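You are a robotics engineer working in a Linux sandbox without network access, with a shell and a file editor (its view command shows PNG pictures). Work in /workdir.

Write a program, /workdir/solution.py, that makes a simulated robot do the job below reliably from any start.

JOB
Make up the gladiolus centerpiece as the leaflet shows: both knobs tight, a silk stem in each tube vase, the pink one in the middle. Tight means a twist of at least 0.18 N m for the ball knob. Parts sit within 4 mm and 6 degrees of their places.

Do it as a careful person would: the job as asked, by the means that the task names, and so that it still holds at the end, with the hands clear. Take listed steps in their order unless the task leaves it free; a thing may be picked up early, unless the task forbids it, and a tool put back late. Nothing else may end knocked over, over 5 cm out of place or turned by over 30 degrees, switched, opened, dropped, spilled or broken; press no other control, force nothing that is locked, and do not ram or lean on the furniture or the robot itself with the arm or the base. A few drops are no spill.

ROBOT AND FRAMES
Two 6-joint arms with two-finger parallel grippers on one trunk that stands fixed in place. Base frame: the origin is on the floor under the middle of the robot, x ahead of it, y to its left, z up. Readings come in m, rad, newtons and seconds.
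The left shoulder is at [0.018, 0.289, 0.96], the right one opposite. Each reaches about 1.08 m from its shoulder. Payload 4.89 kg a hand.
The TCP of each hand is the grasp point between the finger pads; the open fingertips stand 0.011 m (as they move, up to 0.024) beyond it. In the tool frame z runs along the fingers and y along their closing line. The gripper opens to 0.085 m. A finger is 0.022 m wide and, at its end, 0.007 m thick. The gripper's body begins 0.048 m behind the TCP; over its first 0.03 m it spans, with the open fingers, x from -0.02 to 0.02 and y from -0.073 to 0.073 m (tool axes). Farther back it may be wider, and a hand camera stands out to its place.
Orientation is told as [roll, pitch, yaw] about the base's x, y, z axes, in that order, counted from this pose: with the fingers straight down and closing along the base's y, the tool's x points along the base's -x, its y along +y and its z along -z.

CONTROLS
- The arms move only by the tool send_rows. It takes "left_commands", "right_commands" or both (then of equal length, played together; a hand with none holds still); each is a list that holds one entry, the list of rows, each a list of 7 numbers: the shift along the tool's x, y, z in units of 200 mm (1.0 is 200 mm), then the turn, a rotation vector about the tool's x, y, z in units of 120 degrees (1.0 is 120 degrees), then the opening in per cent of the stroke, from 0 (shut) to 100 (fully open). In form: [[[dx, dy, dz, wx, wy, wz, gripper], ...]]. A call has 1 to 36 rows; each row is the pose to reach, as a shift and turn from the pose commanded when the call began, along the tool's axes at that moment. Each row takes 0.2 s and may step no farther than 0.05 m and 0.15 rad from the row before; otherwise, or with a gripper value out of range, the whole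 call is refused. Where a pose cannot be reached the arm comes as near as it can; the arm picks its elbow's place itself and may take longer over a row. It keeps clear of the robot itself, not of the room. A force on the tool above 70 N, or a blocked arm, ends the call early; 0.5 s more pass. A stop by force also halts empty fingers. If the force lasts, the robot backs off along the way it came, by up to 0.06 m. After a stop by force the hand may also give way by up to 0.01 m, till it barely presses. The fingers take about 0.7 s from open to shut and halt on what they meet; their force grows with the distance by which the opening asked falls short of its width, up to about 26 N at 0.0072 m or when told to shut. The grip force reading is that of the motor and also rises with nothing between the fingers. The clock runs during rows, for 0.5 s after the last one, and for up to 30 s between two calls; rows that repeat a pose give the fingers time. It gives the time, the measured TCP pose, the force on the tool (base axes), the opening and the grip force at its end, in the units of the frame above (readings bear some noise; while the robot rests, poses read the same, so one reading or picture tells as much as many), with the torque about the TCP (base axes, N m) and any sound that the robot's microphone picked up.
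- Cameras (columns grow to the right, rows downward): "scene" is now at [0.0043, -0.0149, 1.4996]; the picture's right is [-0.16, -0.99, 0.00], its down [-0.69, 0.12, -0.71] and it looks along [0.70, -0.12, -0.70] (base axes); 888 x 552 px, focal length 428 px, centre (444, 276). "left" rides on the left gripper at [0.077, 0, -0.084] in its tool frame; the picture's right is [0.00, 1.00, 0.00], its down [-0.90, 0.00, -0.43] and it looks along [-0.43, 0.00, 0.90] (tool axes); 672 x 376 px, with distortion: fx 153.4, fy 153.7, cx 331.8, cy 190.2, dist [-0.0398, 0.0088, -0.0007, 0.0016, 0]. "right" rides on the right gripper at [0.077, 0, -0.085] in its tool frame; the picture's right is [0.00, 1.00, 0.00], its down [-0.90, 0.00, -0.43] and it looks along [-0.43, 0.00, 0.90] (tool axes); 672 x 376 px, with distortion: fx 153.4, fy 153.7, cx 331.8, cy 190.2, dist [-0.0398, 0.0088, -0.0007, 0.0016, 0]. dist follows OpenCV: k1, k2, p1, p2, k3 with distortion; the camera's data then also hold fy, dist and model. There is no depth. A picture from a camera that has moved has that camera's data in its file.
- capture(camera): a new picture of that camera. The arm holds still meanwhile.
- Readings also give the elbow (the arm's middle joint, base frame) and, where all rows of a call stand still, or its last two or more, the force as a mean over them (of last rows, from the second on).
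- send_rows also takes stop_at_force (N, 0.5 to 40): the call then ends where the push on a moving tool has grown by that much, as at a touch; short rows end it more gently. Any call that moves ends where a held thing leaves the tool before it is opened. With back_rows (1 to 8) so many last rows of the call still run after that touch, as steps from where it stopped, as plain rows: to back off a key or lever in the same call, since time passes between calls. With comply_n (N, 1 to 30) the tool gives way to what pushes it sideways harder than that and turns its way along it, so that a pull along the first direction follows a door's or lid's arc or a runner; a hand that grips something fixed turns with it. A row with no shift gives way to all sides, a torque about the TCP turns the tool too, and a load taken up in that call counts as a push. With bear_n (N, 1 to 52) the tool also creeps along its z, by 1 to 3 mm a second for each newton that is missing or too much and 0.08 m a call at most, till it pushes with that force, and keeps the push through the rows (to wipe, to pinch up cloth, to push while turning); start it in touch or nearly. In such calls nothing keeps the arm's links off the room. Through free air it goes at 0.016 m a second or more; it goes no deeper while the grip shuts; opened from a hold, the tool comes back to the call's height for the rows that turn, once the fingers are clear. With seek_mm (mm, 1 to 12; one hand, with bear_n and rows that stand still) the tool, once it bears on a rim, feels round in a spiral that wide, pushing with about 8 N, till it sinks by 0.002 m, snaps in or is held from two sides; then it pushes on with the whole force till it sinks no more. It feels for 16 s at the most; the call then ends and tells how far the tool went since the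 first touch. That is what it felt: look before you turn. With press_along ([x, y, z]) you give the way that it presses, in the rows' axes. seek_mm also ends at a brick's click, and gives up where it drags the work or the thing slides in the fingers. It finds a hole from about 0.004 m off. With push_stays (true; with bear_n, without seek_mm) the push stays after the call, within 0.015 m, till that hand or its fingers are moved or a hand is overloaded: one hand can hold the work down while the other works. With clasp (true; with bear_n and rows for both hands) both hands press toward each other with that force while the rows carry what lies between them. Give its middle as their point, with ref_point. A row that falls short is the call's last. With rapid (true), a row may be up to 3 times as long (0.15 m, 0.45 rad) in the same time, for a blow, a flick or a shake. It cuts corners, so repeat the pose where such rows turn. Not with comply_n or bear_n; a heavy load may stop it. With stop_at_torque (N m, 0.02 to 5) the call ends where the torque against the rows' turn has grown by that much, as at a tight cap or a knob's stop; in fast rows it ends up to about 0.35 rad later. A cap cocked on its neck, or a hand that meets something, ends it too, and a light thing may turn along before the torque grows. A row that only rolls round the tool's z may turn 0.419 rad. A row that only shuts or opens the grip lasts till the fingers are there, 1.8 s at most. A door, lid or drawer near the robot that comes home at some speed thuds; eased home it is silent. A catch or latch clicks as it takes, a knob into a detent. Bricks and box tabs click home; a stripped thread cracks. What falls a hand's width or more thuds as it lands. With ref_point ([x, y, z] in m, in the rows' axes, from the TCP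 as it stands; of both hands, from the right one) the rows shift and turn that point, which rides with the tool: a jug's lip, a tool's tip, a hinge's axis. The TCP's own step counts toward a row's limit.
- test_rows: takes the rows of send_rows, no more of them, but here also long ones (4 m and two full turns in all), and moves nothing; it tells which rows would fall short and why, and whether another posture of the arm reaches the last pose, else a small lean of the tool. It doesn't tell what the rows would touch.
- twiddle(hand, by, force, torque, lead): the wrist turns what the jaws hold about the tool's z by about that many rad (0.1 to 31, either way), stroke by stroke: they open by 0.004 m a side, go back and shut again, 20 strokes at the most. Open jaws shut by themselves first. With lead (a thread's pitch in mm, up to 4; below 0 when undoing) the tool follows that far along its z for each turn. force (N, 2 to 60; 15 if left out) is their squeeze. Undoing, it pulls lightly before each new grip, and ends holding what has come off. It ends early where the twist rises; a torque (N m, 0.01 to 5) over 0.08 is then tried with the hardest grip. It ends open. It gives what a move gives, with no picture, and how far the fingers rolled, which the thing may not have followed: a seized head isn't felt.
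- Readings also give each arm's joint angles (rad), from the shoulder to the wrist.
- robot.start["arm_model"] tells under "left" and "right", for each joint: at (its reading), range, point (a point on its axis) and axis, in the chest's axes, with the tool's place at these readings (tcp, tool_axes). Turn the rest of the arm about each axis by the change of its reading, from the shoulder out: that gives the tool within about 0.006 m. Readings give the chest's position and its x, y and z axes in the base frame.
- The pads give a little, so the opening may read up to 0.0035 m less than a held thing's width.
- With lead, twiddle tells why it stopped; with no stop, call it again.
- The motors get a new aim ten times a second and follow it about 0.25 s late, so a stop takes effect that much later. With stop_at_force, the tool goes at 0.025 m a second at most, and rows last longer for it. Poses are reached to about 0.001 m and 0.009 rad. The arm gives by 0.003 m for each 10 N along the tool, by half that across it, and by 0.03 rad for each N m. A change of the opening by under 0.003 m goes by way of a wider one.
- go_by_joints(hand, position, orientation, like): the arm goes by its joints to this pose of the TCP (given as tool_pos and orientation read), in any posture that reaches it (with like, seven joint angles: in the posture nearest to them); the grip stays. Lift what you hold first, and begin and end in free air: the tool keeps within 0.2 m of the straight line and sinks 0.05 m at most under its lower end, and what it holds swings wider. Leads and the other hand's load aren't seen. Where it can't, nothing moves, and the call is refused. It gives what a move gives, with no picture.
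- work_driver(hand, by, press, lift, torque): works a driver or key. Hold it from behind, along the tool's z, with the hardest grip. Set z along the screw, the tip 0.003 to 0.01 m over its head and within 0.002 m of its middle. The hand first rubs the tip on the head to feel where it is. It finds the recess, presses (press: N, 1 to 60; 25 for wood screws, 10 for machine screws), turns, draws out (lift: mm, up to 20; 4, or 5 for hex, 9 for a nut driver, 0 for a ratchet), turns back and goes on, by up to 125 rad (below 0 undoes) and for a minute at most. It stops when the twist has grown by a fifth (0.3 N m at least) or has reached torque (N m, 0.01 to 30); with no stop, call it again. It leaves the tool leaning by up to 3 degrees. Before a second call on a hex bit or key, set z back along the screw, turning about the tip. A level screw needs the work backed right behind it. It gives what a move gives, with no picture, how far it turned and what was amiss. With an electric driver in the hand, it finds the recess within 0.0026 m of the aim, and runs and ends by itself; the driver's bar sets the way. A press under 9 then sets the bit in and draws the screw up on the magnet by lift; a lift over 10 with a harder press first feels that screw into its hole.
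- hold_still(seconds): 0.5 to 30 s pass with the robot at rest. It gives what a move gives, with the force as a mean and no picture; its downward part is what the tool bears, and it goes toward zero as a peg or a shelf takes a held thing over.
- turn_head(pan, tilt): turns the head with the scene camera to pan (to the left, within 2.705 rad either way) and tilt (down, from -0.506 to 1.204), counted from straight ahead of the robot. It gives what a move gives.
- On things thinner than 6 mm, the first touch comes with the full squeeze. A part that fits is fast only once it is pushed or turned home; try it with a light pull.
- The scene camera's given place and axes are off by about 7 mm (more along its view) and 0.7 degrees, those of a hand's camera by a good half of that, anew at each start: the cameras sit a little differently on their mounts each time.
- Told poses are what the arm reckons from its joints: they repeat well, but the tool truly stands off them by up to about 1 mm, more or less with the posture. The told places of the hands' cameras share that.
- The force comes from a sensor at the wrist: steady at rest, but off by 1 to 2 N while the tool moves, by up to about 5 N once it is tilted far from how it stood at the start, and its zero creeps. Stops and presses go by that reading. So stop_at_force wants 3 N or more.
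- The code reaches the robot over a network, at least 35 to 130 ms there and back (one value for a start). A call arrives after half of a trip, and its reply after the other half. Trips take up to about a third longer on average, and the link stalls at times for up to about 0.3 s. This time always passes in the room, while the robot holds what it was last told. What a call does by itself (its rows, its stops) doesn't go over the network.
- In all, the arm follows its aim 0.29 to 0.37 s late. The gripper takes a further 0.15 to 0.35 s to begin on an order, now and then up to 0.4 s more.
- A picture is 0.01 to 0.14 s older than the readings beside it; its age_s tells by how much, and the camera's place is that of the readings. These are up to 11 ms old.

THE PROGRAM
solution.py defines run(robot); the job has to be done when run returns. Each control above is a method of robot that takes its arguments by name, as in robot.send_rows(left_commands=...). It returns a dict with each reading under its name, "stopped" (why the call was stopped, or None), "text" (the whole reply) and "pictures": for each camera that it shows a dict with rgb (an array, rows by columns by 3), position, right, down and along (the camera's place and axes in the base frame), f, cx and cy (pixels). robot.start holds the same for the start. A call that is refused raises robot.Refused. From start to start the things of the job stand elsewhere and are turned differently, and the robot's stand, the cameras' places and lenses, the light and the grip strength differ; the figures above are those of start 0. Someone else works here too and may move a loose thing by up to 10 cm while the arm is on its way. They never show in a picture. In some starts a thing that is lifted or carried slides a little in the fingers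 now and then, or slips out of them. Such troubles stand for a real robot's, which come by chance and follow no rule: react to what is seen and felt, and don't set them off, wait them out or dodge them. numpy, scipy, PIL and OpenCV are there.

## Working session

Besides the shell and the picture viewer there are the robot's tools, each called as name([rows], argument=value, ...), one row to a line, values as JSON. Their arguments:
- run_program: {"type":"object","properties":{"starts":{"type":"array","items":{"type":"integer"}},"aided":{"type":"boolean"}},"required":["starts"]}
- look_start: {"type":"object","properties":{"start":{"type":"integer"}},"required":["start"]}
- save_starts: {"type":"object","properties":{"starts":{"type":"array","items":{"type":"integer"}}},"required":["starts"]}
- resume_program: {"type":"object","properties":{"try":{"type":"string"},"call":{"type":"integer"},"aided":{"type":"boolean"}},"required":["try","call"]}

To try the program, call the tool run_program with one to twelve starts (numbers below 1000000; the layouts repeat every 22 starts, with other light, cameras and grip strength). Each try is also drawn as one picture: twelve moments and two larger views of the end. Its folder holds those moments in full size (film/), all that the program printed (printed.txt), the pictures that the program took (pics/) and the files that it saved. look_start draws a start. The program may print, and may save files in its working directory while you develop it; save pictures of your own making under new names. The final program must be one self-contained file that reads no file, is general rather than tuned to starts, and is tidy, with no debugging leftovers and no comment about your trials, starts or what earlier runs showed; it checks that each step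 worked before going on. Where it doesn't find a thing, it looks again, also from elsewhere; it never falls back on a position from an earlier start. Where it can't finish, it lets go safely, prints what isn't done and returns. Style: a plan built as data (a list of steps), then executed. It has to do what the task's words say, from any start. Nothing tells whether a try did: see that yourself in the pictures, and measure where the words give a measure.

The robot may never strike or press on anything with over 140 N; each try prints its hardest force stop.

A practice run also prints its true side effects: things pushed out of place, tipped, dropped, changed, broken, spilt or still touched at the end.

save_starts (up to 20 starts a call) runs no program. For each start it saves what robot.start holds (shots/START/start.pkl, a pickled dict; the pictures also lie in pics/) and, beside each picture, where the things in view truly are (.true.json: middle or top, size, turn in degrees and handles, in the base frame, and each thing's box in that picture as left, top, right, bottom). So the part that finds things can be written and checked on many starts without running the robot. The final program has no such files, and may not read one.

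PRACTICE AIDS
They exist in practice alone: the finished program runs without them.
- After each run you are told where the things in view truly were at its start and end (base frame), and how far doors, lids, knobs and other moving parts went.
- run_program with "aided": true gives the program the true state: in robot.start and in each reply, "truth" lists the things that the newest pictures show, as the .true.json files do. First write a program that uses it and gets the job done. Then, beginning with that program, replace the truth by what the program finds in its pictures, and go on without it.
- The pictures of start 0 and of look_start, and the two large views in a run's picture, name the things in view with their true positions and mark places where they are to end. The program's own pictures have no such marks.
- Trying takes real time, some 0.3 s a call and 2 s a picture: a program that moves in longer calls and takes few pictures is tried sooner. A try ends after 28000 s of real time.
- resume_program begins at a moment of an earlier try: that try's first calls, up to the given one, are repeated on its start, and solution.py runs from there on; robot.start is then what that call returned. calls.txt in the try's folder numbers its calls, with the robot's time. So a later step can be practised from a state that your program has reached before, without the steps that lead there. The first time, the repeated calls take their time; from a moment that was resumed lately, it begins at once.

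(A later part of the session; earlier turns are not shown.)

View /workdir/v/sheet.png

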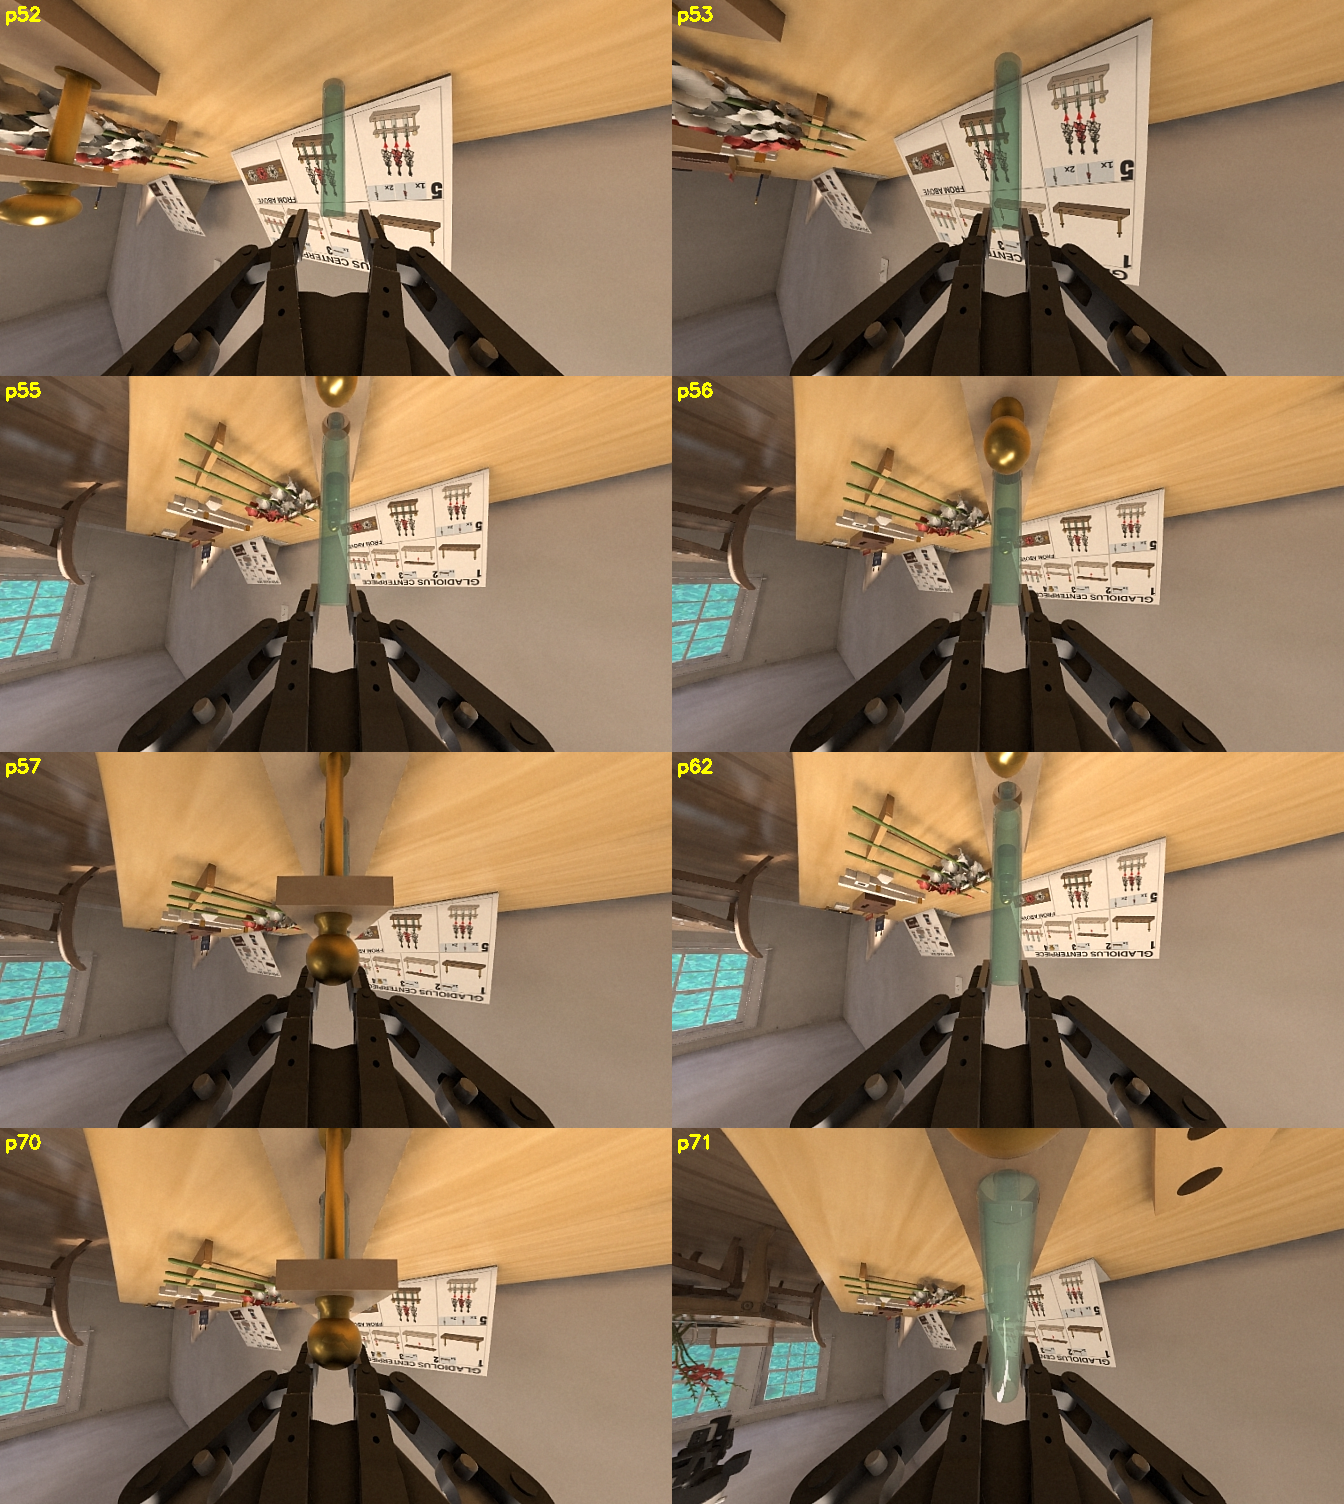

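```bash
cd /workdir && wc -l src/*.py && cat mk.sh && cat sub.py
```

```text
  119 src/a_head.py
   52 src/b_view.py
  200 src/c_fit.py
   33 src/d_hand.py
  150 src/e_arm.py
  144 src/f_kinds.py
   60 src/g_find.py
  138 src/h_bench.py
  247 src/i_plan.py
  439 src/j_job.py
   66 src/z_dev.py
 1648 total
#!/bin/bash
# ./mk.sh -> dev build with hooks; ./mk.sh final -> clean build
cd /workdir
if [ "$1" = final ]; then cat src/[a-y]_*.py > solution.py; else cat src/[a-y]_*.py src/z_dev.py $1 > solution.py; fi
python3 -m py_compile solution.py && wc -l solution.py
def sub(f,a,b,n=1):
    f='/workdir/src/'+f; s=open(f).read(); assert s.count(a)>=1,(f,a); assert n==0 or s.count(a)==n,(f,a,s.count(a)); open(f,'w').write(s.replace(a,b))
def between(f,a,b,new):
    f='/workdir/src/'+f; s=open(f).read(); i=s.index(a); j=s.index(b,i) if b else len(s); open(f,'w').write(s[:i]+new+s[j:])
```

```bash
cd /workdir && cat src/a_head.py src/b_view.py src/c_fit.py
```

```text
"""Assembles the gladiolus centerpiece: rail, two knobs, three tube vases, three stems."""
import itertools
from dataclasses import dataclass, field
from functools import cached_property

import cv2
import numpy as np
from scipy import ndimage
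from scipy.spatial.transform import Rotation

# The bench and the parts, in metres.
TABLE = 0.74
BOARD_LENGTH = 0.27
BASE_WIDTH, BASE_TOP, SOCKET_DEPTH = 0.085, 0.026, 0.014
RAIL_WIDTH, RAIL_THICKNESS = 0.046, 0.012
HOLDER_LENGTH, HOLDER_WIDTH, HOLDER_TOP, HOLDER_FLOOR = 0.19, 0.06, 0.026, 0.006
HOLES, HOLDER_HOLES, HOLE_RADIUS = (-0.07, 0.0, 0.07), (-0.065, 0.0, 0.065), 0.013
POSTS, POST_RADIUS, COLLAR_RADIUS, STUD_RADIUS = (-0.118, 0.118), 0.005, 0.008, 0.003
COLLAR_TOP, STUD_TOP = 0.108, 0.128
RAIL_TOP = COLLAR_TOP + RAIL_THICKNESS
KNOB_RADIUS, KNOB_CENTRE = 0.013, 0.020
TUBE_RADIUS, TUBE_LENGTH = 0.0125, 0.145
STEM_RADIUS, STEM_LENGTH, STALK_LENGTH, BLOOM_RADIUS, STEM_REST = 0.0039, 0.358, 0.158, 0.034, 0.037
SHEET_WIDTH, SHEET_LEAN, SHEET_TOP = 0.42, 0.134, 0.265

X, Y, Z = np.eye(3)
TOOL_DOWN = np.diag([-1.0, 1.0, -1.0])


class Failed(Exception):
    """A step did not work out."""


# ---------------------------------------------------------------- poses (4 x 4 matrices)

def pose(position=(0, 0, 0), axes=np.eye(3)):
    matrix = np.eye(4)
    matrix[:3, :3], matrix[:3, 3] = axes, position
    return matrix


def turn(vector):
    return Rotation.from_rotvec(np.asarray(vector, float)).as_matrix()


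def turn_vector(axes):
    return Rotation.from_matrix(axes[:3, :3]).as_rotvec()


def flat(x, y, yaw=0.0, z=TABLE):
    return pose((x, y, z), turn(Z * yaw))


def nudge(six):
    """The pose for a shift and a rotation vector."""
    return pose(six[:3], turn(six[3:]))


def shifted(frame, shift):
    return pose(frame[:3, 3] + shift, frame[:3, :3])


def inverse(frame):
    return pose(-frame[:3, :3].T @ frame[:3, 3], frame[:3, :3].T)


def tidy(frame):
    """The pose freed of rounding errors."""
    return pose(frame[:3, 3], Rotation.from_matrix(frame[:3, :3]).as_matrix())


def apply(frame, points):
    return np.asarray(points, float) @ frame[:3, :3].T + frame[:3, 3]


def carried(frames, points):
    """The points as they lie in each of many poses."""
    return points @ np.swapaxes(frames[..., :3, :3], -1, -2) + frames[..., None, :3, 3]


def spun(angle):
    return pose(axes=turn(Z * angle))


def displacement(first, second):
    """How far two poses are apart, a turn counting as at a lever of 0.13 m."""
    return norm((first - second)[:3, 3]) + 0.13 * norm(turn_vector(inverse(first) @ second))


def yaw_of(frame):
    return bearing(frame[:3, 0])


def heading(angle):
    return np.stack([np.cos(angle), np.sin(angle), np.zeros_like(angle)], -1)


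def bearing(vector):
    return np.arctan2(vector[..., 1], vector[..., 0])


def wrap(angle):
    return (angle + np.pi) % (2 * np.pi) - np.pi


def norm(vectors):
    return np.linalg.norm(vectors, axis=-1)


def unit(vectors):
    return vectors / np.maximum(norm(vectors), 1e-12)[..., None]


def along(origin, axis):
    """A pose at origin whose z is the given axis, turned as little as can be."""
    side = np.cross(Z, axis)
    return pose(origin, turn(unit(side) * np.arctan2(norm(side), axis[2])))


# ---------------------------------------------------------------- pictures

class View:
    """A picture with its camera. All views of one camera share `mount`, the error of its told place."""

    def __init__(self, picture, mount):
        self.rgb = cv2.GaussianBlur(picture['rgb'].astype(np.float32), (0, 0), 0.6)
        axes = np.array([picture['right'], picture['down'], picture['along']], float).T
        self.told = pose(picture['position'], Rotation.from_matrix(axes).as_matrix())
        self.focal = np.array([picture['f'], picture.get('fy', picture['f'])])
        self.centre = np.array([picture['cx'], picture['cy']])
        self.lens = np.array(picture.get('dist', np.zeros(5)), float)
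        self.mount = mount
        self.free = np.ones(self.rgb.shape[:2], np.float32)
        self.tool = None

    @property
    def frame(self):
        return self.told @ nudge(self.mount)

    @property
    def eye(self):
        return self.frame[:3, 3]

    def project(self, points):
        local = apply(inverse(self.frame), points)
        x, y = np.moveaxis(local[..., :2] / np.maximum(local[..., 2:], 1e-3), -1, 0)
        k1, k2, p1, p2, k3 = self.lens
        r = x * x + y * y
        gain = 1 + r * (k1 + r * (k2 + r * k3))
        bent = np.stack([x * gain + 2 * p1 * x * y + p2 * (r + 2 * x * x),
                         y * gain + 2 * p2 * x * y + p1 * (r + 2 * y * y)], -1)
        return np.clip(bent * self.focal + self.centre, -3000, 3000)

    def sample(self, pixels, image=None):
        """The image's values at an array of pixels of any shape."""
        image = self.rgb if image is None else image
        spots = np.asarray(pixels, np.float32).reshape(-1, 2)
        padded = np.pad(spots, ((0, 1024 - len(spots) % 1024), (0, 0))).reshape(-1, 1024, 2)
        values = cv2.remap(image, padded, None, cv2.INTER_LINEAR).reshape((-1,) + image.shape[2:])
        return values[:len(spots)].reshape(np.shape(pixels)[:-1] + image.shape[2:])

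    def shows(self, pixels):
        return self.sample(pixels, self.free) > 0.99

    def hide(self, points, margin=2):
        """Marks the hull of these points as hidden."""
        hull = cv2.convexHull(np.round(self.project(points)).astype(np.int32))
        cv2.fillConvexPoly(self.free, hull, 0)
        cv2.polylines(self.free, [hull], True, 0, 2 * margin + 1)


# ---------------------------------------------------------------- outlines of the parts
# An outline lists edge points in the part's frame: point (3), tangent (3), outward direction (3), sort of edge.

RIM, WOOD, BRASS, GLASS, LEAF = range(5)


def edges(points, tangent, outward, sort):
    return np.column_stack(np.broadcast_arrays(points, tangent, outward) + (np.full(len(points), sort),))


def ring(x, z, radius, count, sort=RIM):
    spokes = heading(np.arange(count) * 2 * np.pi / count)
    return edges((x, 0, z) + radius * spokes, np.cross(Z, spokes), spokes, sort)


def board(length, width, top, holes):
    lengthwise = np.linspace(-0.48, 0.48, 40)[:, None] * length * X
    crosswise = np.linspace(-0.42, 0.42, 10)[:, None] * width * Y
    return np.vstack([edges(lengthwise + (0, s * width / 2, top), X, s * Y, WOOD) for s in (-1, 1)]
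                     + [edges(crosswise + (s * length / 2, 0, top), Y, s * X, WOOD) for s in (-1, 1)]
                     + [ring(x, top, HOLE_RADIUS, 28) for x in holes])


def cylinder(eye, x, low, high, radius, count, sort):
    """The two sides of a cylinder along z as they show from eye."""
    toward = (eye - (x, 0, 0)) * (1, 1, 0)
    if norm(toward) < 1.3 * radius:
        return np.zeros((0, 10))
    axis = (x, 0, 0) + np.linspace(low, high, count)[:, None] * Z
    spokes = heading(bearing(toward) + np.arccos(radius / norm(toward)) * np.array([-1, 1]))
    return np.vstack([edges(axis + radius * spoke, Z, spoke, sort) for spoke in spokes])


def base_outline(eye):
    posts = [cylinder(eye, x, BASE_TOP + 0.012, COLLAR_TOP - 0.014, POST_RADIUS, 12, BRASS) for x in POSTS]
    return np.vstack([board(BOARD_LENGTH, BASE_WIDTH, BASE_TOP, HOLES)] + posts)


def rail_outline(eye):
    return np.vstack([board(BOARD_LENGTH, RAIL_WIDTH, RAIL_THICKNESS, HOLES)]
                     + [ring(x, RAIL_THICKNESS, 0.0034, 12) for x in POSTS])


def stand_outline(eye):
    top = board(BOARD_LENGTH, RAIL_WIDTH, RAIL_TOP, HOLES)
    return np.vstack([top, base_outline(eye)[::2]])


def holder_outline(eye):
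    return board(HOLDER_LENGTH, HOLDER_WIDTH, HOLDER_TOP, HOLDER_HOLES)


def knob_outline(eye):
    centre = KNOB_CENTRE * Z
    share = KNOB_RADIUS / norm(eye - centre)
    circle = ring(0, KNOB_RADIUS * share, KNOB_RADIUS * np.sqrt(1 - share ** 2), 36)
    points, tangent, outward = (circle[:, k:k + 3] @ along(centre, unit(eye - centre))[:3, :3].T for k in (0, 3, 6))
    before_neck = norm(np.cross(0.004 * Z - eye, unit(centre + points - eye))) < 0.01
    return edges(centre + points, tangent, outward, BRASS)[~before_neck]


def tube_outline(eye):
    foot, mouth = (ring(0, z, TUBE_RADIUS, 48, GLASS) for z in (0, TUBE_LENGTH))
    foot_near, mouth_near = (((eye - rim[:, :3]) * rim[:, 6:9]).sum(1) > 0 for rim in (foot, mouth))
    sides = cylinder(eye, 0, 0.004, TUBE_LENGTH - 0.004, TUBE_RADIUS, 24, GLASS)
    return np.vstack([sides, foot[foot_near], mouth[~mouth_near] if eye[2] > TUBE_LENGTH + 0.03 else mouth[:0]])


def stem_outline(eye):
    across = heading(bearing(eye) + np.pi / 2)
    foot = edges(STEM_RADIUS * np.linspace(-0.3, 0.3, 8)[:, None] * across, across, -Z, LEAF)
    return np.vstack([cylinder(eye, 0, 0.008, STALK_LENGTH - 0.01, STEM_RADIUS, 30, LEAF), foot])


def sheet_points(across, up):
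    """Points on a leaflet's leaning sheet, given in shares of its width and height."""
    across, up = np.broadcast_arrays(across, up)
    return np.column_stack([SHEET_LEAN * up.ravel(), SHEET_WIDTH * across.ravel(), SHEET_TOP * up.ravel()])


def leaflet_outline(eye):
    sides = [edges(sheet_points(s / 2, np.linspace(0.05, 0.9, 20)), (SHEET_LEAN, 0, SHEET_TOP), s * Y, WOOD) for s in (-1, 1)]
    return np.vstack(sides + [edges(sheet_points(np.linspace(-0.48, 0.48, 40), 0), Y, -X, WOOD)])


# ---------------------------------------------------------------- fitting outlines to pictures

def edge_strength(colours, sorts):
    """How much each step of the inside-to-outside colour profiles looks like its sort of edge."""
    red, green, blue = np.moveaxis(colours + 4, -1, 0)
    light = (red + green + blue) / 3
    level = light.max(axis=1, keepdims=True)
    brighter = np.gradient(light, axis=1) / level
    yellower = np.gradient((red - blue) / (red + blue), axis=1)
    redder = np.gradient(red, axis=1) / red.max(axis=1, keepdims=True)
    less_green = np.maximum(np.gradient(red - green, axis=1), 0) / level
    change = np.sqrt((np.gradient(colours, axis=1) ** 2).mean(-1)) / level
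    strengths = [brighter, np.hypot(change, 1.5 * yellower), np.hypot(change, yellower), redder, np.sqrt(2 * less_green * change)]
    return np.choose(sorts[:, None].astype(int), strengths)


class Match:
    """The edges of one picture that lie within `reach` pixels of a part's outline."""

    def __init__(self, view, frame, kind, others, reach):
        eye = apply(inverse(frame), view.eye)
        model = kind.outline(eye)
        points = model[:, :3]
        pixels, ahead, out = view.project(apply(frame, [points, points + 1e-4 * model[:, 3:6], points + 1e-4 * model[:, 6:9]]))
        normals = unit((ahead - pixels)[:, ::-1] * (1, -1))
        normals *= np.sign(((out - pixels) * normals).sum(1))[:, None]
        steps = np.arange(-reach - 1, reach + 1.01, 0.5)
        lines = pixels[:, None] + steps[:, None] * normals[:, None]
        hidden = kind.body.hides(eye, points, own=True) | others.hides(view.eye, apply(frame, points))
        shown = view.shows(lines).all(1) & ~hidden
        self.view, self.looked_for = view, int(shown.sum())
        strength = edge_strength(view.sample(lines), model[:, 9])
        inner = strength[:, 1:-1]
        peaks = (inner > strength[:, :-2]) & (inner >= strength[:, 2:])
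        liking = np.sqrt(np.maximum(inner, 0)) * np.exp(-0.5 * (steps[1:-1] / reach) ** 2)
        best = np.argmax(liking * peaks, 1)
        rows = np.arange(len(best))
        before, peak, after = (strength[rows, best + k] for k in range(3))
        offsets = steps[best + 1] + 0.25 * (before - after) / np.minimum(before - 2 * peak + after, -1e-9)
        found = shown & peaks[rows, best] & (peak > 0.012)
        self.points, self.normals = points[found], normals[found]
        self.pixels = pixels[found] + offsets[found, None] * self.normals
        self.weights = np.minimum(peak[found] / 0.04, 1.0)

    def misses(self, frame):
        return ((self.view.project(apply(frame, self.points)) - self.pixels) * self.normals).sum(1)


@dataclass(eq=False)
class Fit:
    """A part's pose as fitted to some pictures.

    `freedom` maps the coordinates of the part's frame, or of the `pivot` pose, to how far they may be off.
    """
    kind: 'Kind'
    frame: np.ndarray
    views: list
    freedom: dict
    others: 'Solids'
    pivot: np.ndarray = None
    matches: list = field(default_factory=list)

    def misses(self):
        return np.concatenate([match.misses(self.frame) for match in self.matches])

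    @property
    def looked_for(self):
        return sum(match.looked_for for match in self.matches)

    @property
    def agreement(self):
        """The share of the outline in sight that lies on a clear edge."""
        trust = np.concatenate([match.weights for match in self.matches])
        return np.sqrt(trust[abs(self.misses()) < 0.8]).sum() / (self.looked_for + 4)


def adjust(fits, reaches=(5, 4, 3, 2, 1.5), mounts=()):
    """Moves the fits' poses, and the given (mount, spread) pairs, till the outlines lie on the edges."""
    spreads = np.array([s for f in fits for s in f.freedom.values()] + [s for _, six in mounts for s in six])
    pivots = [f.frame if f.pivot is None else f.pivot for f in fits]
    starts = [inverse(pivot) @ f.frame for f, pivot in zip(fits, pivots)]
    values = np.concatenate([np.zeros(len(spreads) - 6 * len(mounts))] + [mount for mount, _ in mounts])

    def place(vector):
        rest = iter(vector)
        for fit, pivot, start in zip(fits, pivots, starts):
            six = np.zeros(6)
            six[list(fit.freedom)] = [next(rest) for _ in fit.freedom]
            fit.frame = pivot @ nudge(six) @ start
        for mount, _ in mounts:
            mount[:] = [next(rest) for _ in mount]

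    def misses(vector):
        place(vector)
        return np.concatenate([f.misses() for f in fits])

    for reach in reaches:
        for fit in fits:
            fit.matches = [Match(view, fit.frame, fit.kind, fit.others, reach) for view in fit.views]
        trust = np.concatenate([m.weights for f in fits for m in f.matches])
        here = misses(values)
        slopes = np.column_stack([(misses(values + 1e-5 * step) - here) / 1e-5 for step in np.eye(len(values))])
        change = np.zeros(len(values))
        for scale in np.geomspace(reach, max(0.35, 0.15 * reach), 6):
            weighted = slopes.T * trust / (1 + ((here + slopes @ change) / scale) ** 2) ** 2
            change = -np.linalg.solve(weighted @ slopes + np.diag(spreads ** -2.0), weighted @ here + values / spreads ** 2)
        values = values + change
        place(values)
    return fits[0]


HAND_MOUNT = (0.004,) * 3 + (0.007,) * 3
HEAD_MOUNT = (0.007,) * 3 + (0.012,) * 3
```

```bash
cd /workdir && cat src/d_hand.py src/e_arm.py src/f_kinds.py
```

```text
# ---------------------------------------------------------------- the hand's shape (tool frame)

def fingertip(width):
    """How far the fingertips stand beyond the TCP at this opening."""
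    return 0.024 - 0.94 * (0.0568 - np.sqrt(0.057 ** 2 - (width / 2 - 0.005) ** 2))


def corners(xs, ys, zs):
    return np.array(list(itertools.product(xs, ys, zs)))


def hand_hulls(width):
    """Convex pieces that cover what the hand's own camera sees of it."""
    half, tip = width / 2, fingertip(width)
    hulls = [corners((-0.02, 0.02), (-0.04, 0.04), (-0.048, -0.07))]
    for side in (-1, 1):
        joint = corners((-0.018, 0.018), side * (half + np.array([-0.001, 0.03])), (tip - 0.04, tip - 0.056))
        hulls.append(corners((-0.011, 0.011), side * (half + np.array([0, 0.012])), (tip, tip - 0.045)))
        hulls.append(np.vstack([joint, corners((-0.02, 0.02), (side * 0.006, side * 0.073), (-0.075,))]))
    return hulls


def hand_balls(width):
    """Rows of centre and radius of balls that cover the hand."""
    half, tip = width / 2, fingertip(width)
    finger = [(x, half + 0.006, tip - back, 0.006) for x in (-0.005, 0.005) for back in (0.006, 0.018, 0.032)]
    linkage = [(0, half + 0.015, tip - 0.052, 0.016), (0, 0.05, -0.072, 0.022), (0, 0.019, -0.068, 0.023)]
    side = np.array(finger + linkage)
    middle = [(0, 0, z, 0.045) for z in (-0.115, -0.16, -0.21)]
    fittings = [(0.083, 0, -0.1, 0.026), (0.05, 0, -0.11, 0.02), (-0.038, 0, -0.104, 0.028)]
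    return np.vstack([side, side * (1, -1, 1, 1), middle, fittings])


# ---------------------------------------------------------------- arms

UPPER_ARM, FOREARM, WRIST_OFFSET, WRIST_LINK, TOOL_LENGTH, LINK_RADIUS = 0.425, 0.392, 0.134, 0.1, 0.242, 0.06
STROKE = 0.085


def tool_axes(yaw=0.0, pitch=0.0, roll=0.0):
    """Fingers down and turned by yaw; then swung away from the camera's side by pitch and sideways by roll."""
    return Rotation.from_euler('ZYX', [yaw, -pitch, roll]).as_matrix() @ TOOL_DOWN


def blend(start, end, count):
    """Evenly spaced poses on the shortest way from start (left out) to end."""
    shares = np.arange(1, count + 1)[:, None] / count
    frames = np.tile(start, (count, 1, 1))
    frames[:, :3, 3] += shares * (end - start)[:3, 3]
    frames[:, :3, :3] = start[:3, :3] @ turn(shares * turn_vector(inverse(start) @ end))
    return frames


def trace(waypoints, pace=0.04, swing=0.13):
    """The poses, one to a row, that lead from the first waypoint through the others."""
    legs = []
    for start, end in zip(waypoints, waypoints[1:]):
        size = max(norm((end - start)[:3, 3]) / pace, norm(turn_vector(inverse(start) @ end)) / swing)
        legs.append(blend(start, end, int(size) + 1))
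    return np.concatenate(legs)


class Link:
    """The line to the robot, with its newest readings."""

    def __init__(self, robot):
        self.robot, self.readings = robot, dict(robot.start)

    def call(self, control, **arguments):
        try:
            reply = getattr(self.robot, control)(**arguments)
        except self.robot.Refused as refusal:
            raise Failed(f'{control} was refused: {refusal}') from refusal
        self.readings.update(reply)
        return reply

    def view(self, camera, mount):
        return View(self.call('capture', camera=camera)['pictures'][camera], mount)


class Arm:
    """One arm with its hand and its camera."""

    def __init__(self, link, side):
        self.link, self.side = link, side
        self.inward = 1 if side == 'right' else -1
        start = link.robot.start
        self.root = np.add(start['arm_model'][side]['point'][0], start['chest position'])
        self.mount = np.zeros(6)
        self.camera = inverse(self.frame) @ View(start['pictures'][side], self.mount).told
        self.opening = STROKE
        self.aim = self.frame
        self.home = pose((0.45, -0.63 * self.inward, 1.15), tool_axes())
        self.load = self.as_gripped = None

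    def read(self, name):
        return self.link.readings[f'{self.side}_{name}']

    @property
    def frame(self):
        return pose(self.read('tool_pos'), Rotation.from_euler('xyz', self.read('orientation')).as_matrix() @ TOOL_DOWN)

    @property
    def width(self):
        return self.read('grip_width')

    @property
    def force(self):
        return np.array(self.read('force'))

    @property
    def balls(self):
        """Balls that cover the hand and its load, in the tool frame."""
        if self.load is None:
            return hand_balls(self.opening)
        balls = self.load.kind.body.balls
        return np.vstack([hand_balls(self.width), np.column_stack([apply(self.load.local, balls[:, :3]), balls[:, 3]])])

    def posture(self, frames):
        """For tool poses: how far they are inside the arm's range (m), the last joint, and elbow and wrist points."""
        tool_x, tool_z = frames[..., :3, 0], frames[..., :3, 2]
        wrist = frames[..., :3, 3] - TOOL_LENGTH * tool_z - self.root
        aside = np.arcsin(WRIST_OFFSET / np.maximum(norm(wrist[..., :2]), WRIST_OFFSET))
        azimuth = np.arctan2(wrist[..., 1], wrist[..., 0]) - self.inward * aside
        forward = np.stack([np.cos(azimuth), np.sin(azimuth), 0 * azimuth], -1)
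        leftward = np.cross(Z, forward)
        link = np.cross(tool_z, leftward)
        squareness, link = norm(link), unit(link)
        knuckle = wrist - WRIST_LINK * link
        ahead, above = (knuckle * forward).sum(-1), knuckle[..., 2]
        span = np.hypot(ahead, above)
        lift = np.arccos(np.clip((span ** 2 + UPPER_ARM ** 2 - FOREARM ** 2) / (2 * span * UPPER_ARM), -1, 1))
        lift = (lift + np.arctan2(above, ahead))[..., None]
        elbow = UPPER_ARM * (np.cos(lift) * forward + np.sin(lift) * Z)
        roll = np.arctan2((np.cross(tool_x, link) * tool_z).sum(-1), -(tool_x * link).sum(-1))
        slack = np.minimum.reduce([UPPER_ARM + FOREARM - 0.008 - span, span - 0.25, 0.2 * (2.95 - abs(roll)),
                                   0.2 * (squareness - 0.35), 0.2 * ((link * forward).sum(-1) + 0.2)])
        forearm_end = knuckle - self.inward * WRIST_OFFSET * leftward
        return slack, roll, np.stack([(elbow + 2 * forearm_end) / 3, forearm_end, knuckle, wrist], -2) + self.root

    def send(self, frames, opening=None, **options):
        """Plays the poses as rows. Tells whether a force or torque stopped them."""
        self.opening = self.opening if opening is None else opening
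        grip = float(np.clip(100 * self.opening / STROKE, 0, 100))
        for first in range(0, len(frames), 36):
            steps = inverse(self.aim) @ np.array(frames[first:first + 36])
            turns = Rotation.from_matrix(steps[:, :3, :3]).as_rotvec()
            rows = np.column_stack([steps[:, :3, 3] / 0.2, turns / np.radians(120), np.full(len(steps), grip)])
            reply = self.link.call('send_rows', **{f'{self.side}_commands': [rows.tolist()]}, **options)
            stopped = bool(reply['stopped']) or 'out of reach' in reply['text']
            self.aim = self.frame if stopped else tidy(frames[first + len(steps) - 1])
            if self.load is not None and ('left the tool' in reply['text'] or self.width < 0.003):
                name, self.load = self.load.kind.name, None
                raise Failed(f'the {name} has slipped out of the {self.side} hand')
            if stopped:
                return True
        return False

    def move(self, *waypoints, pace=0.04, swing=0.13, rest=2, **options):
        legs = [list(trace(leg, pace, swing)) for leg in zip((self.aim,) + waypoints, waypoints)]
        return self.send([frame for leg in legs for frame in leg + leg[-1:] * rest], **options)

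    def settle(self, goal):
        """Goes to a nearby pose as exactly as the arm can."""
        for _ in range(4):
            self.move(goal, pace=0.01)
            if displacement(goal, self.frame) < 0.0009:
                return
            self.aim = blend(self.aim, self.frame, 3)[1]

    def grip(self, opening):
        self.send([self.aim] * 2, opening)

    def look(self):
        """A picture with the hand masked out. Its place is reckoned from the tool's, so that the two agree."""
        view = self.link.view(self.side, self.mount)
        view.tool = pose(self.read('tool_pos'), view.told[:3, :3] @ self.camera[:3, :3].T)
        view.told = view.tool @ self.camera
        for hull in hand_hulls(self.width):
            view.hide(apply(view.tool, hull), 4)
        return view


# ---------------------------------------------------------------- solids

def block(length, width, low, high, x=0.0):
    return pose((x, 0, (low + high) / 2)), (length / 2, width / 2, (high - low) / 2), 0.0


def rod(radius, low, high, x=0.0):
    return pose((x, 0, (low + high) / 2)), (radius, radius, (high - low) / 2), radius


class Solids:
    """Boxes whose upright edges may be rounded, each given as (pose, half sizes, radius)."""

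    def __init__(self, pieces):
        self.pieces = list(pieces)
        self.inward = np.array([inverse(frame) for frame, _, _ in self.pieces]).reshape(-1, 4, 4)
        self.half = np.array([half for _, half, _ in self.pieces]).reshape(-1, 3)
        self.radius = np.array([radius for _, _, radius in self.pieces])

    def local(self, points):
        turned = np.asarray(points) @ self.inward[:, :3, :3].reshape(-1, 3).T
        return turned.reshape(np.shape(points)[:-1] + self.half.shape) + self.inward[:, :3, 3]

    def distance(self, points):
        """How far each point is from the nearest solid; about zero or less inside one."""
        x, y, z = np.moveaxis(abs(self.local(points)) - self.half, -1, 0)
        beside = np.hypot(np.maximum(x + self.radius, 0), np.maximum(y + self.radius, 0)) - self.radius
        return np.hypot(np.maximum(beside, 0), np.maximum(z, 0)).min(-1, initial=1.0)

    def hides(self, eye, points, own=False):
        """Which points lie in or behind a solid; a part's own solid does not hide the points on it."""
        start, ends = self.local(eye), self.local(points)
        sight = np.where(ends == start, 1e-9, ends - start)
        near, far = np.sort([(side * self.half - start) / sight for side in (-1, 1)], 0)
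        crossed = np.maximum(near.max(-1), 0) < np.minimum(far.min(-1), 1)
        on_it = (abs(ends) < self.half + 0.0015).all(-1)
        return (crossed & ~(on_it & own)).any(-1)

    @cached_property
    def balls(self):
        """Rows of centre and radius that fill the solids."""
        rows = []
        for frame, half, _ in self.pieces:
            radius = min(half)
            spans = [np.linspace(radius - h, h - radius, 1 + int(np.ceil((h - radius) / max(radius, 0.009)))) for h in half]
            rows += [(*centre, radius) for centre in apply(frame, corners(*spans))]
        return np.array(rows)


# ---------------------------------------------------------------- what marks a part in a picture

@dataclass(frozen=True)
class Cue:
    """A way in which a spot differs from its surroundings: a mix of log red, green and blue."""
    mix: tuple
    surroundings: float
    level: float


DARK = Cue((-0.33, -0.33, -0.33), 0.07, 0.35)
PALE = Cue((-1, 0, 1), 0.25, 0.12)
WHITE = Cue((-1, 0, 1), 0.7, 0.3)
GOLDEN = Cue((0.5, 0.5, -1), 0.09, 0.35)
GREEN = Cue((-1, 1, 0), 0.11, 0.13)
STALK = Cue((-1, 1.3, -0.3), 0.03, 0.15)
PETAL = Cue((0, -1, 1), 0.25, 0.15)


def board_marks(length, width, top, holes, pale=1.0):
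    hollows = [ring(x, top, 0.006, 4)[:, :3] for x in holes]
    face = corners(np.linspace(-0.45, 0.45, 14) * length, (-0.018, 0.018), (top,))
    between = corners(holes[-1] * np.array([-1.33, -0.5, 0.5, 1.33]), (-0.006, 0.006), (top,))
    beside = corners(np.linspace(-0.4, 0.4, 5) * length, np.array([-1, 1]) * (width / 2 + 0.01), (top,))
    return [(DARK, 1.0, np.vstack(hollows)), (DARK, -0.5, face), (DARK, -0.5, between),
            (PALE, 0.5 * pale, face), (PALE, -0.3 * pale, beside)]


def axis_points(*heights):
    return corners((0,), (0,), heights)


POST_MARKS = [(GOLDEN, 0.6, corners(POSTS, (0,), (0.05, 0.085)))]
BASE_MARKS = board_marks(BOARD_LENGTH, BASE_WIDTH, BASE_TOP, HOLES) + POST_MARKS
RAIL_MARKS = board_marks(BOARD_LENGTH, RAIL_WIDTH, RAIL_THICKNESS, HOLES)
STAND_MARKS = board_marks(BOARD_LENGTH, RAIL_WIDTH, RAIL_TOP, HOLES) + POST_MARKS
HOLDER_MARKS = board_marks(HOLDER_LENGTH, HOLDER_WIDTH, HOLDER_TOP, HOLDER_HOLES, pale=0)
KNOB_MARKS = [(GOLDEN, 1.0, ring(0, KNOB_CENTRE, 0.007, 6)[:, :3]), (GOLDEN, -1.0, ring(0, KNOB_CENTRE, 0.024, 12)[:, :3])]
TUBE_MARKS = [(GREEN, 1.0, np.vstack([ring(0, z, 0.005, 3)[:, :3] for z in (0.005, 0.04, 0.07, 0.1, 0.14)])),
              (GREEN, -0.2, axis_points(-0.03, 0.18))]
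STEM_MARKS = [(STALK, 1.0, axis_points(*np.linspace(0.005, 0.15, 12))), (STALK, -0.3, axis_points(-0.012, -0.02)),
              (PETAL, 0.5, corners((0,), (-0.012, 0.012), np.linspace(0.175, 0.27, 5)))]
LEAFLET_MARKS = [(WHITE, 1.0, sheet_points(np.linspace(-0.47, 0.47, 9), np.array([[0.03], [0.3]]))),
                 (WHITE, -0.5, sheet_points(np.linspace(-0.47, 0.47, 9), 0) - 0.015 * X),
                 (WHITE, -0.5, sheet_points(np.array([-0.54, 0.54]), 0.03))]


# ---------------------------------------------------------------- kinds of things

@dataclass(eq=False)
class Rest:
    """A way to lie on the bench: the pose there, the turns that differ, and what a fit may vary."""
    frame: np.ndarray
    yaws: np.ndarray
    freedom: dict


def upright(yaws):
    return Rest(pose(), np.radians(yaws), {0: 0.02, 1: 0.02} | ({2: 0.0003, 5: 0.2} if len(yaws) > 1 else {}))


def lying(middle, height):
    frame = pose(height * Z, turn(Y * np.pi / 2)) @ pose(-middle * Z)
    return Rest(frame, np.radians(range(0, 360, 3)), {1: 0.02, 2: 0.02, 3: 0.1})


@dataclass(eq=False)
class Kind:
    name: str
    outline: object
    body: Solids
    marks: list
    rests: list
    enough: float
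    sure: float = 0.55


BOARD_RESTS = [upright(range(0, 180, 3))]
BASE_BODY = [block(BOARD_LENGTH, BASE_WIDTH, 0, BASE_TOP)] + [rod(COLLAR_RADIUS, BASE_TOP, STUD_TOP, x) for x in POSTS]
SHEET = pose(sheet_points(0, 0.5)[0] + 0.01 * X, turn(Y * np.arctan2(SHEET_LEAN, SHEET_TOP)))

BASE = Kind('base', base_outline, Solids(BASE_BODY), BASE_MARKS, BOARD_RESTS, 0.45)
RAIL = Kind('rail', rail_outline, Solids([block(BOARD_LENGTH, RAIL_WIDTH, 0, RAIL_THICKNESS)]), RAIL_MARKS, BOARD_RESTS, 0.45)
STAND = Kind('stand', stand_outline, Solids(BASE_BODY + [block(BOARD_LENGTH, RAIL_WIDTH, COLLAR_TOP, RAIL_TOP)]),
             STAND_MARKS, BOARD_RESTS, 0.4)
HOLDER = Kind('tube holder', holder_outline, Solids([block(HOLDER_LENGTH, HOLDER_WIDTH, 0, HOLDER_TOP)]),
              HOLDER_MARKS, BOARD_RESTS, 0.45)
KNOB = Kind('knob', knob_outline, Solids([rod(KNOB_RADIUS, 0, KNOB_CENTRE + KNOB_RADIUS)]), KNOB_MARKS, [upright([0])], 0.3, 0.45)
TUBE = Kind('tube vase', tube_outline, Solids([rod(TUBE_RADIUS, 0, TUBE_LENGTH)]), TUBE_MARKS, [upright([0])], 0.3)
STEM = Kind('stem', stem_outline, Solids([rod(STEM_RADIUS, 0, STEM_LENGTH), rod(BLOOM_RADIUS, STALK_LENGTH, 0.295)]),
            STEM_MARKS, [lying(STALK_LENGTH, STEM_REST)], 0.35)
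LEAFLET = Kind('leaflet', leaflet_outline, Solids([(SHEET, (0.012, SHEET_WIDTH / 2, 0.15), 0.0), block(0.17, SHEET_WIDTH, 0, 0.03, 0.1)]),
               LEAFLET_MARKS, [upright(range(-15, 16, 3))], 0.27)
```

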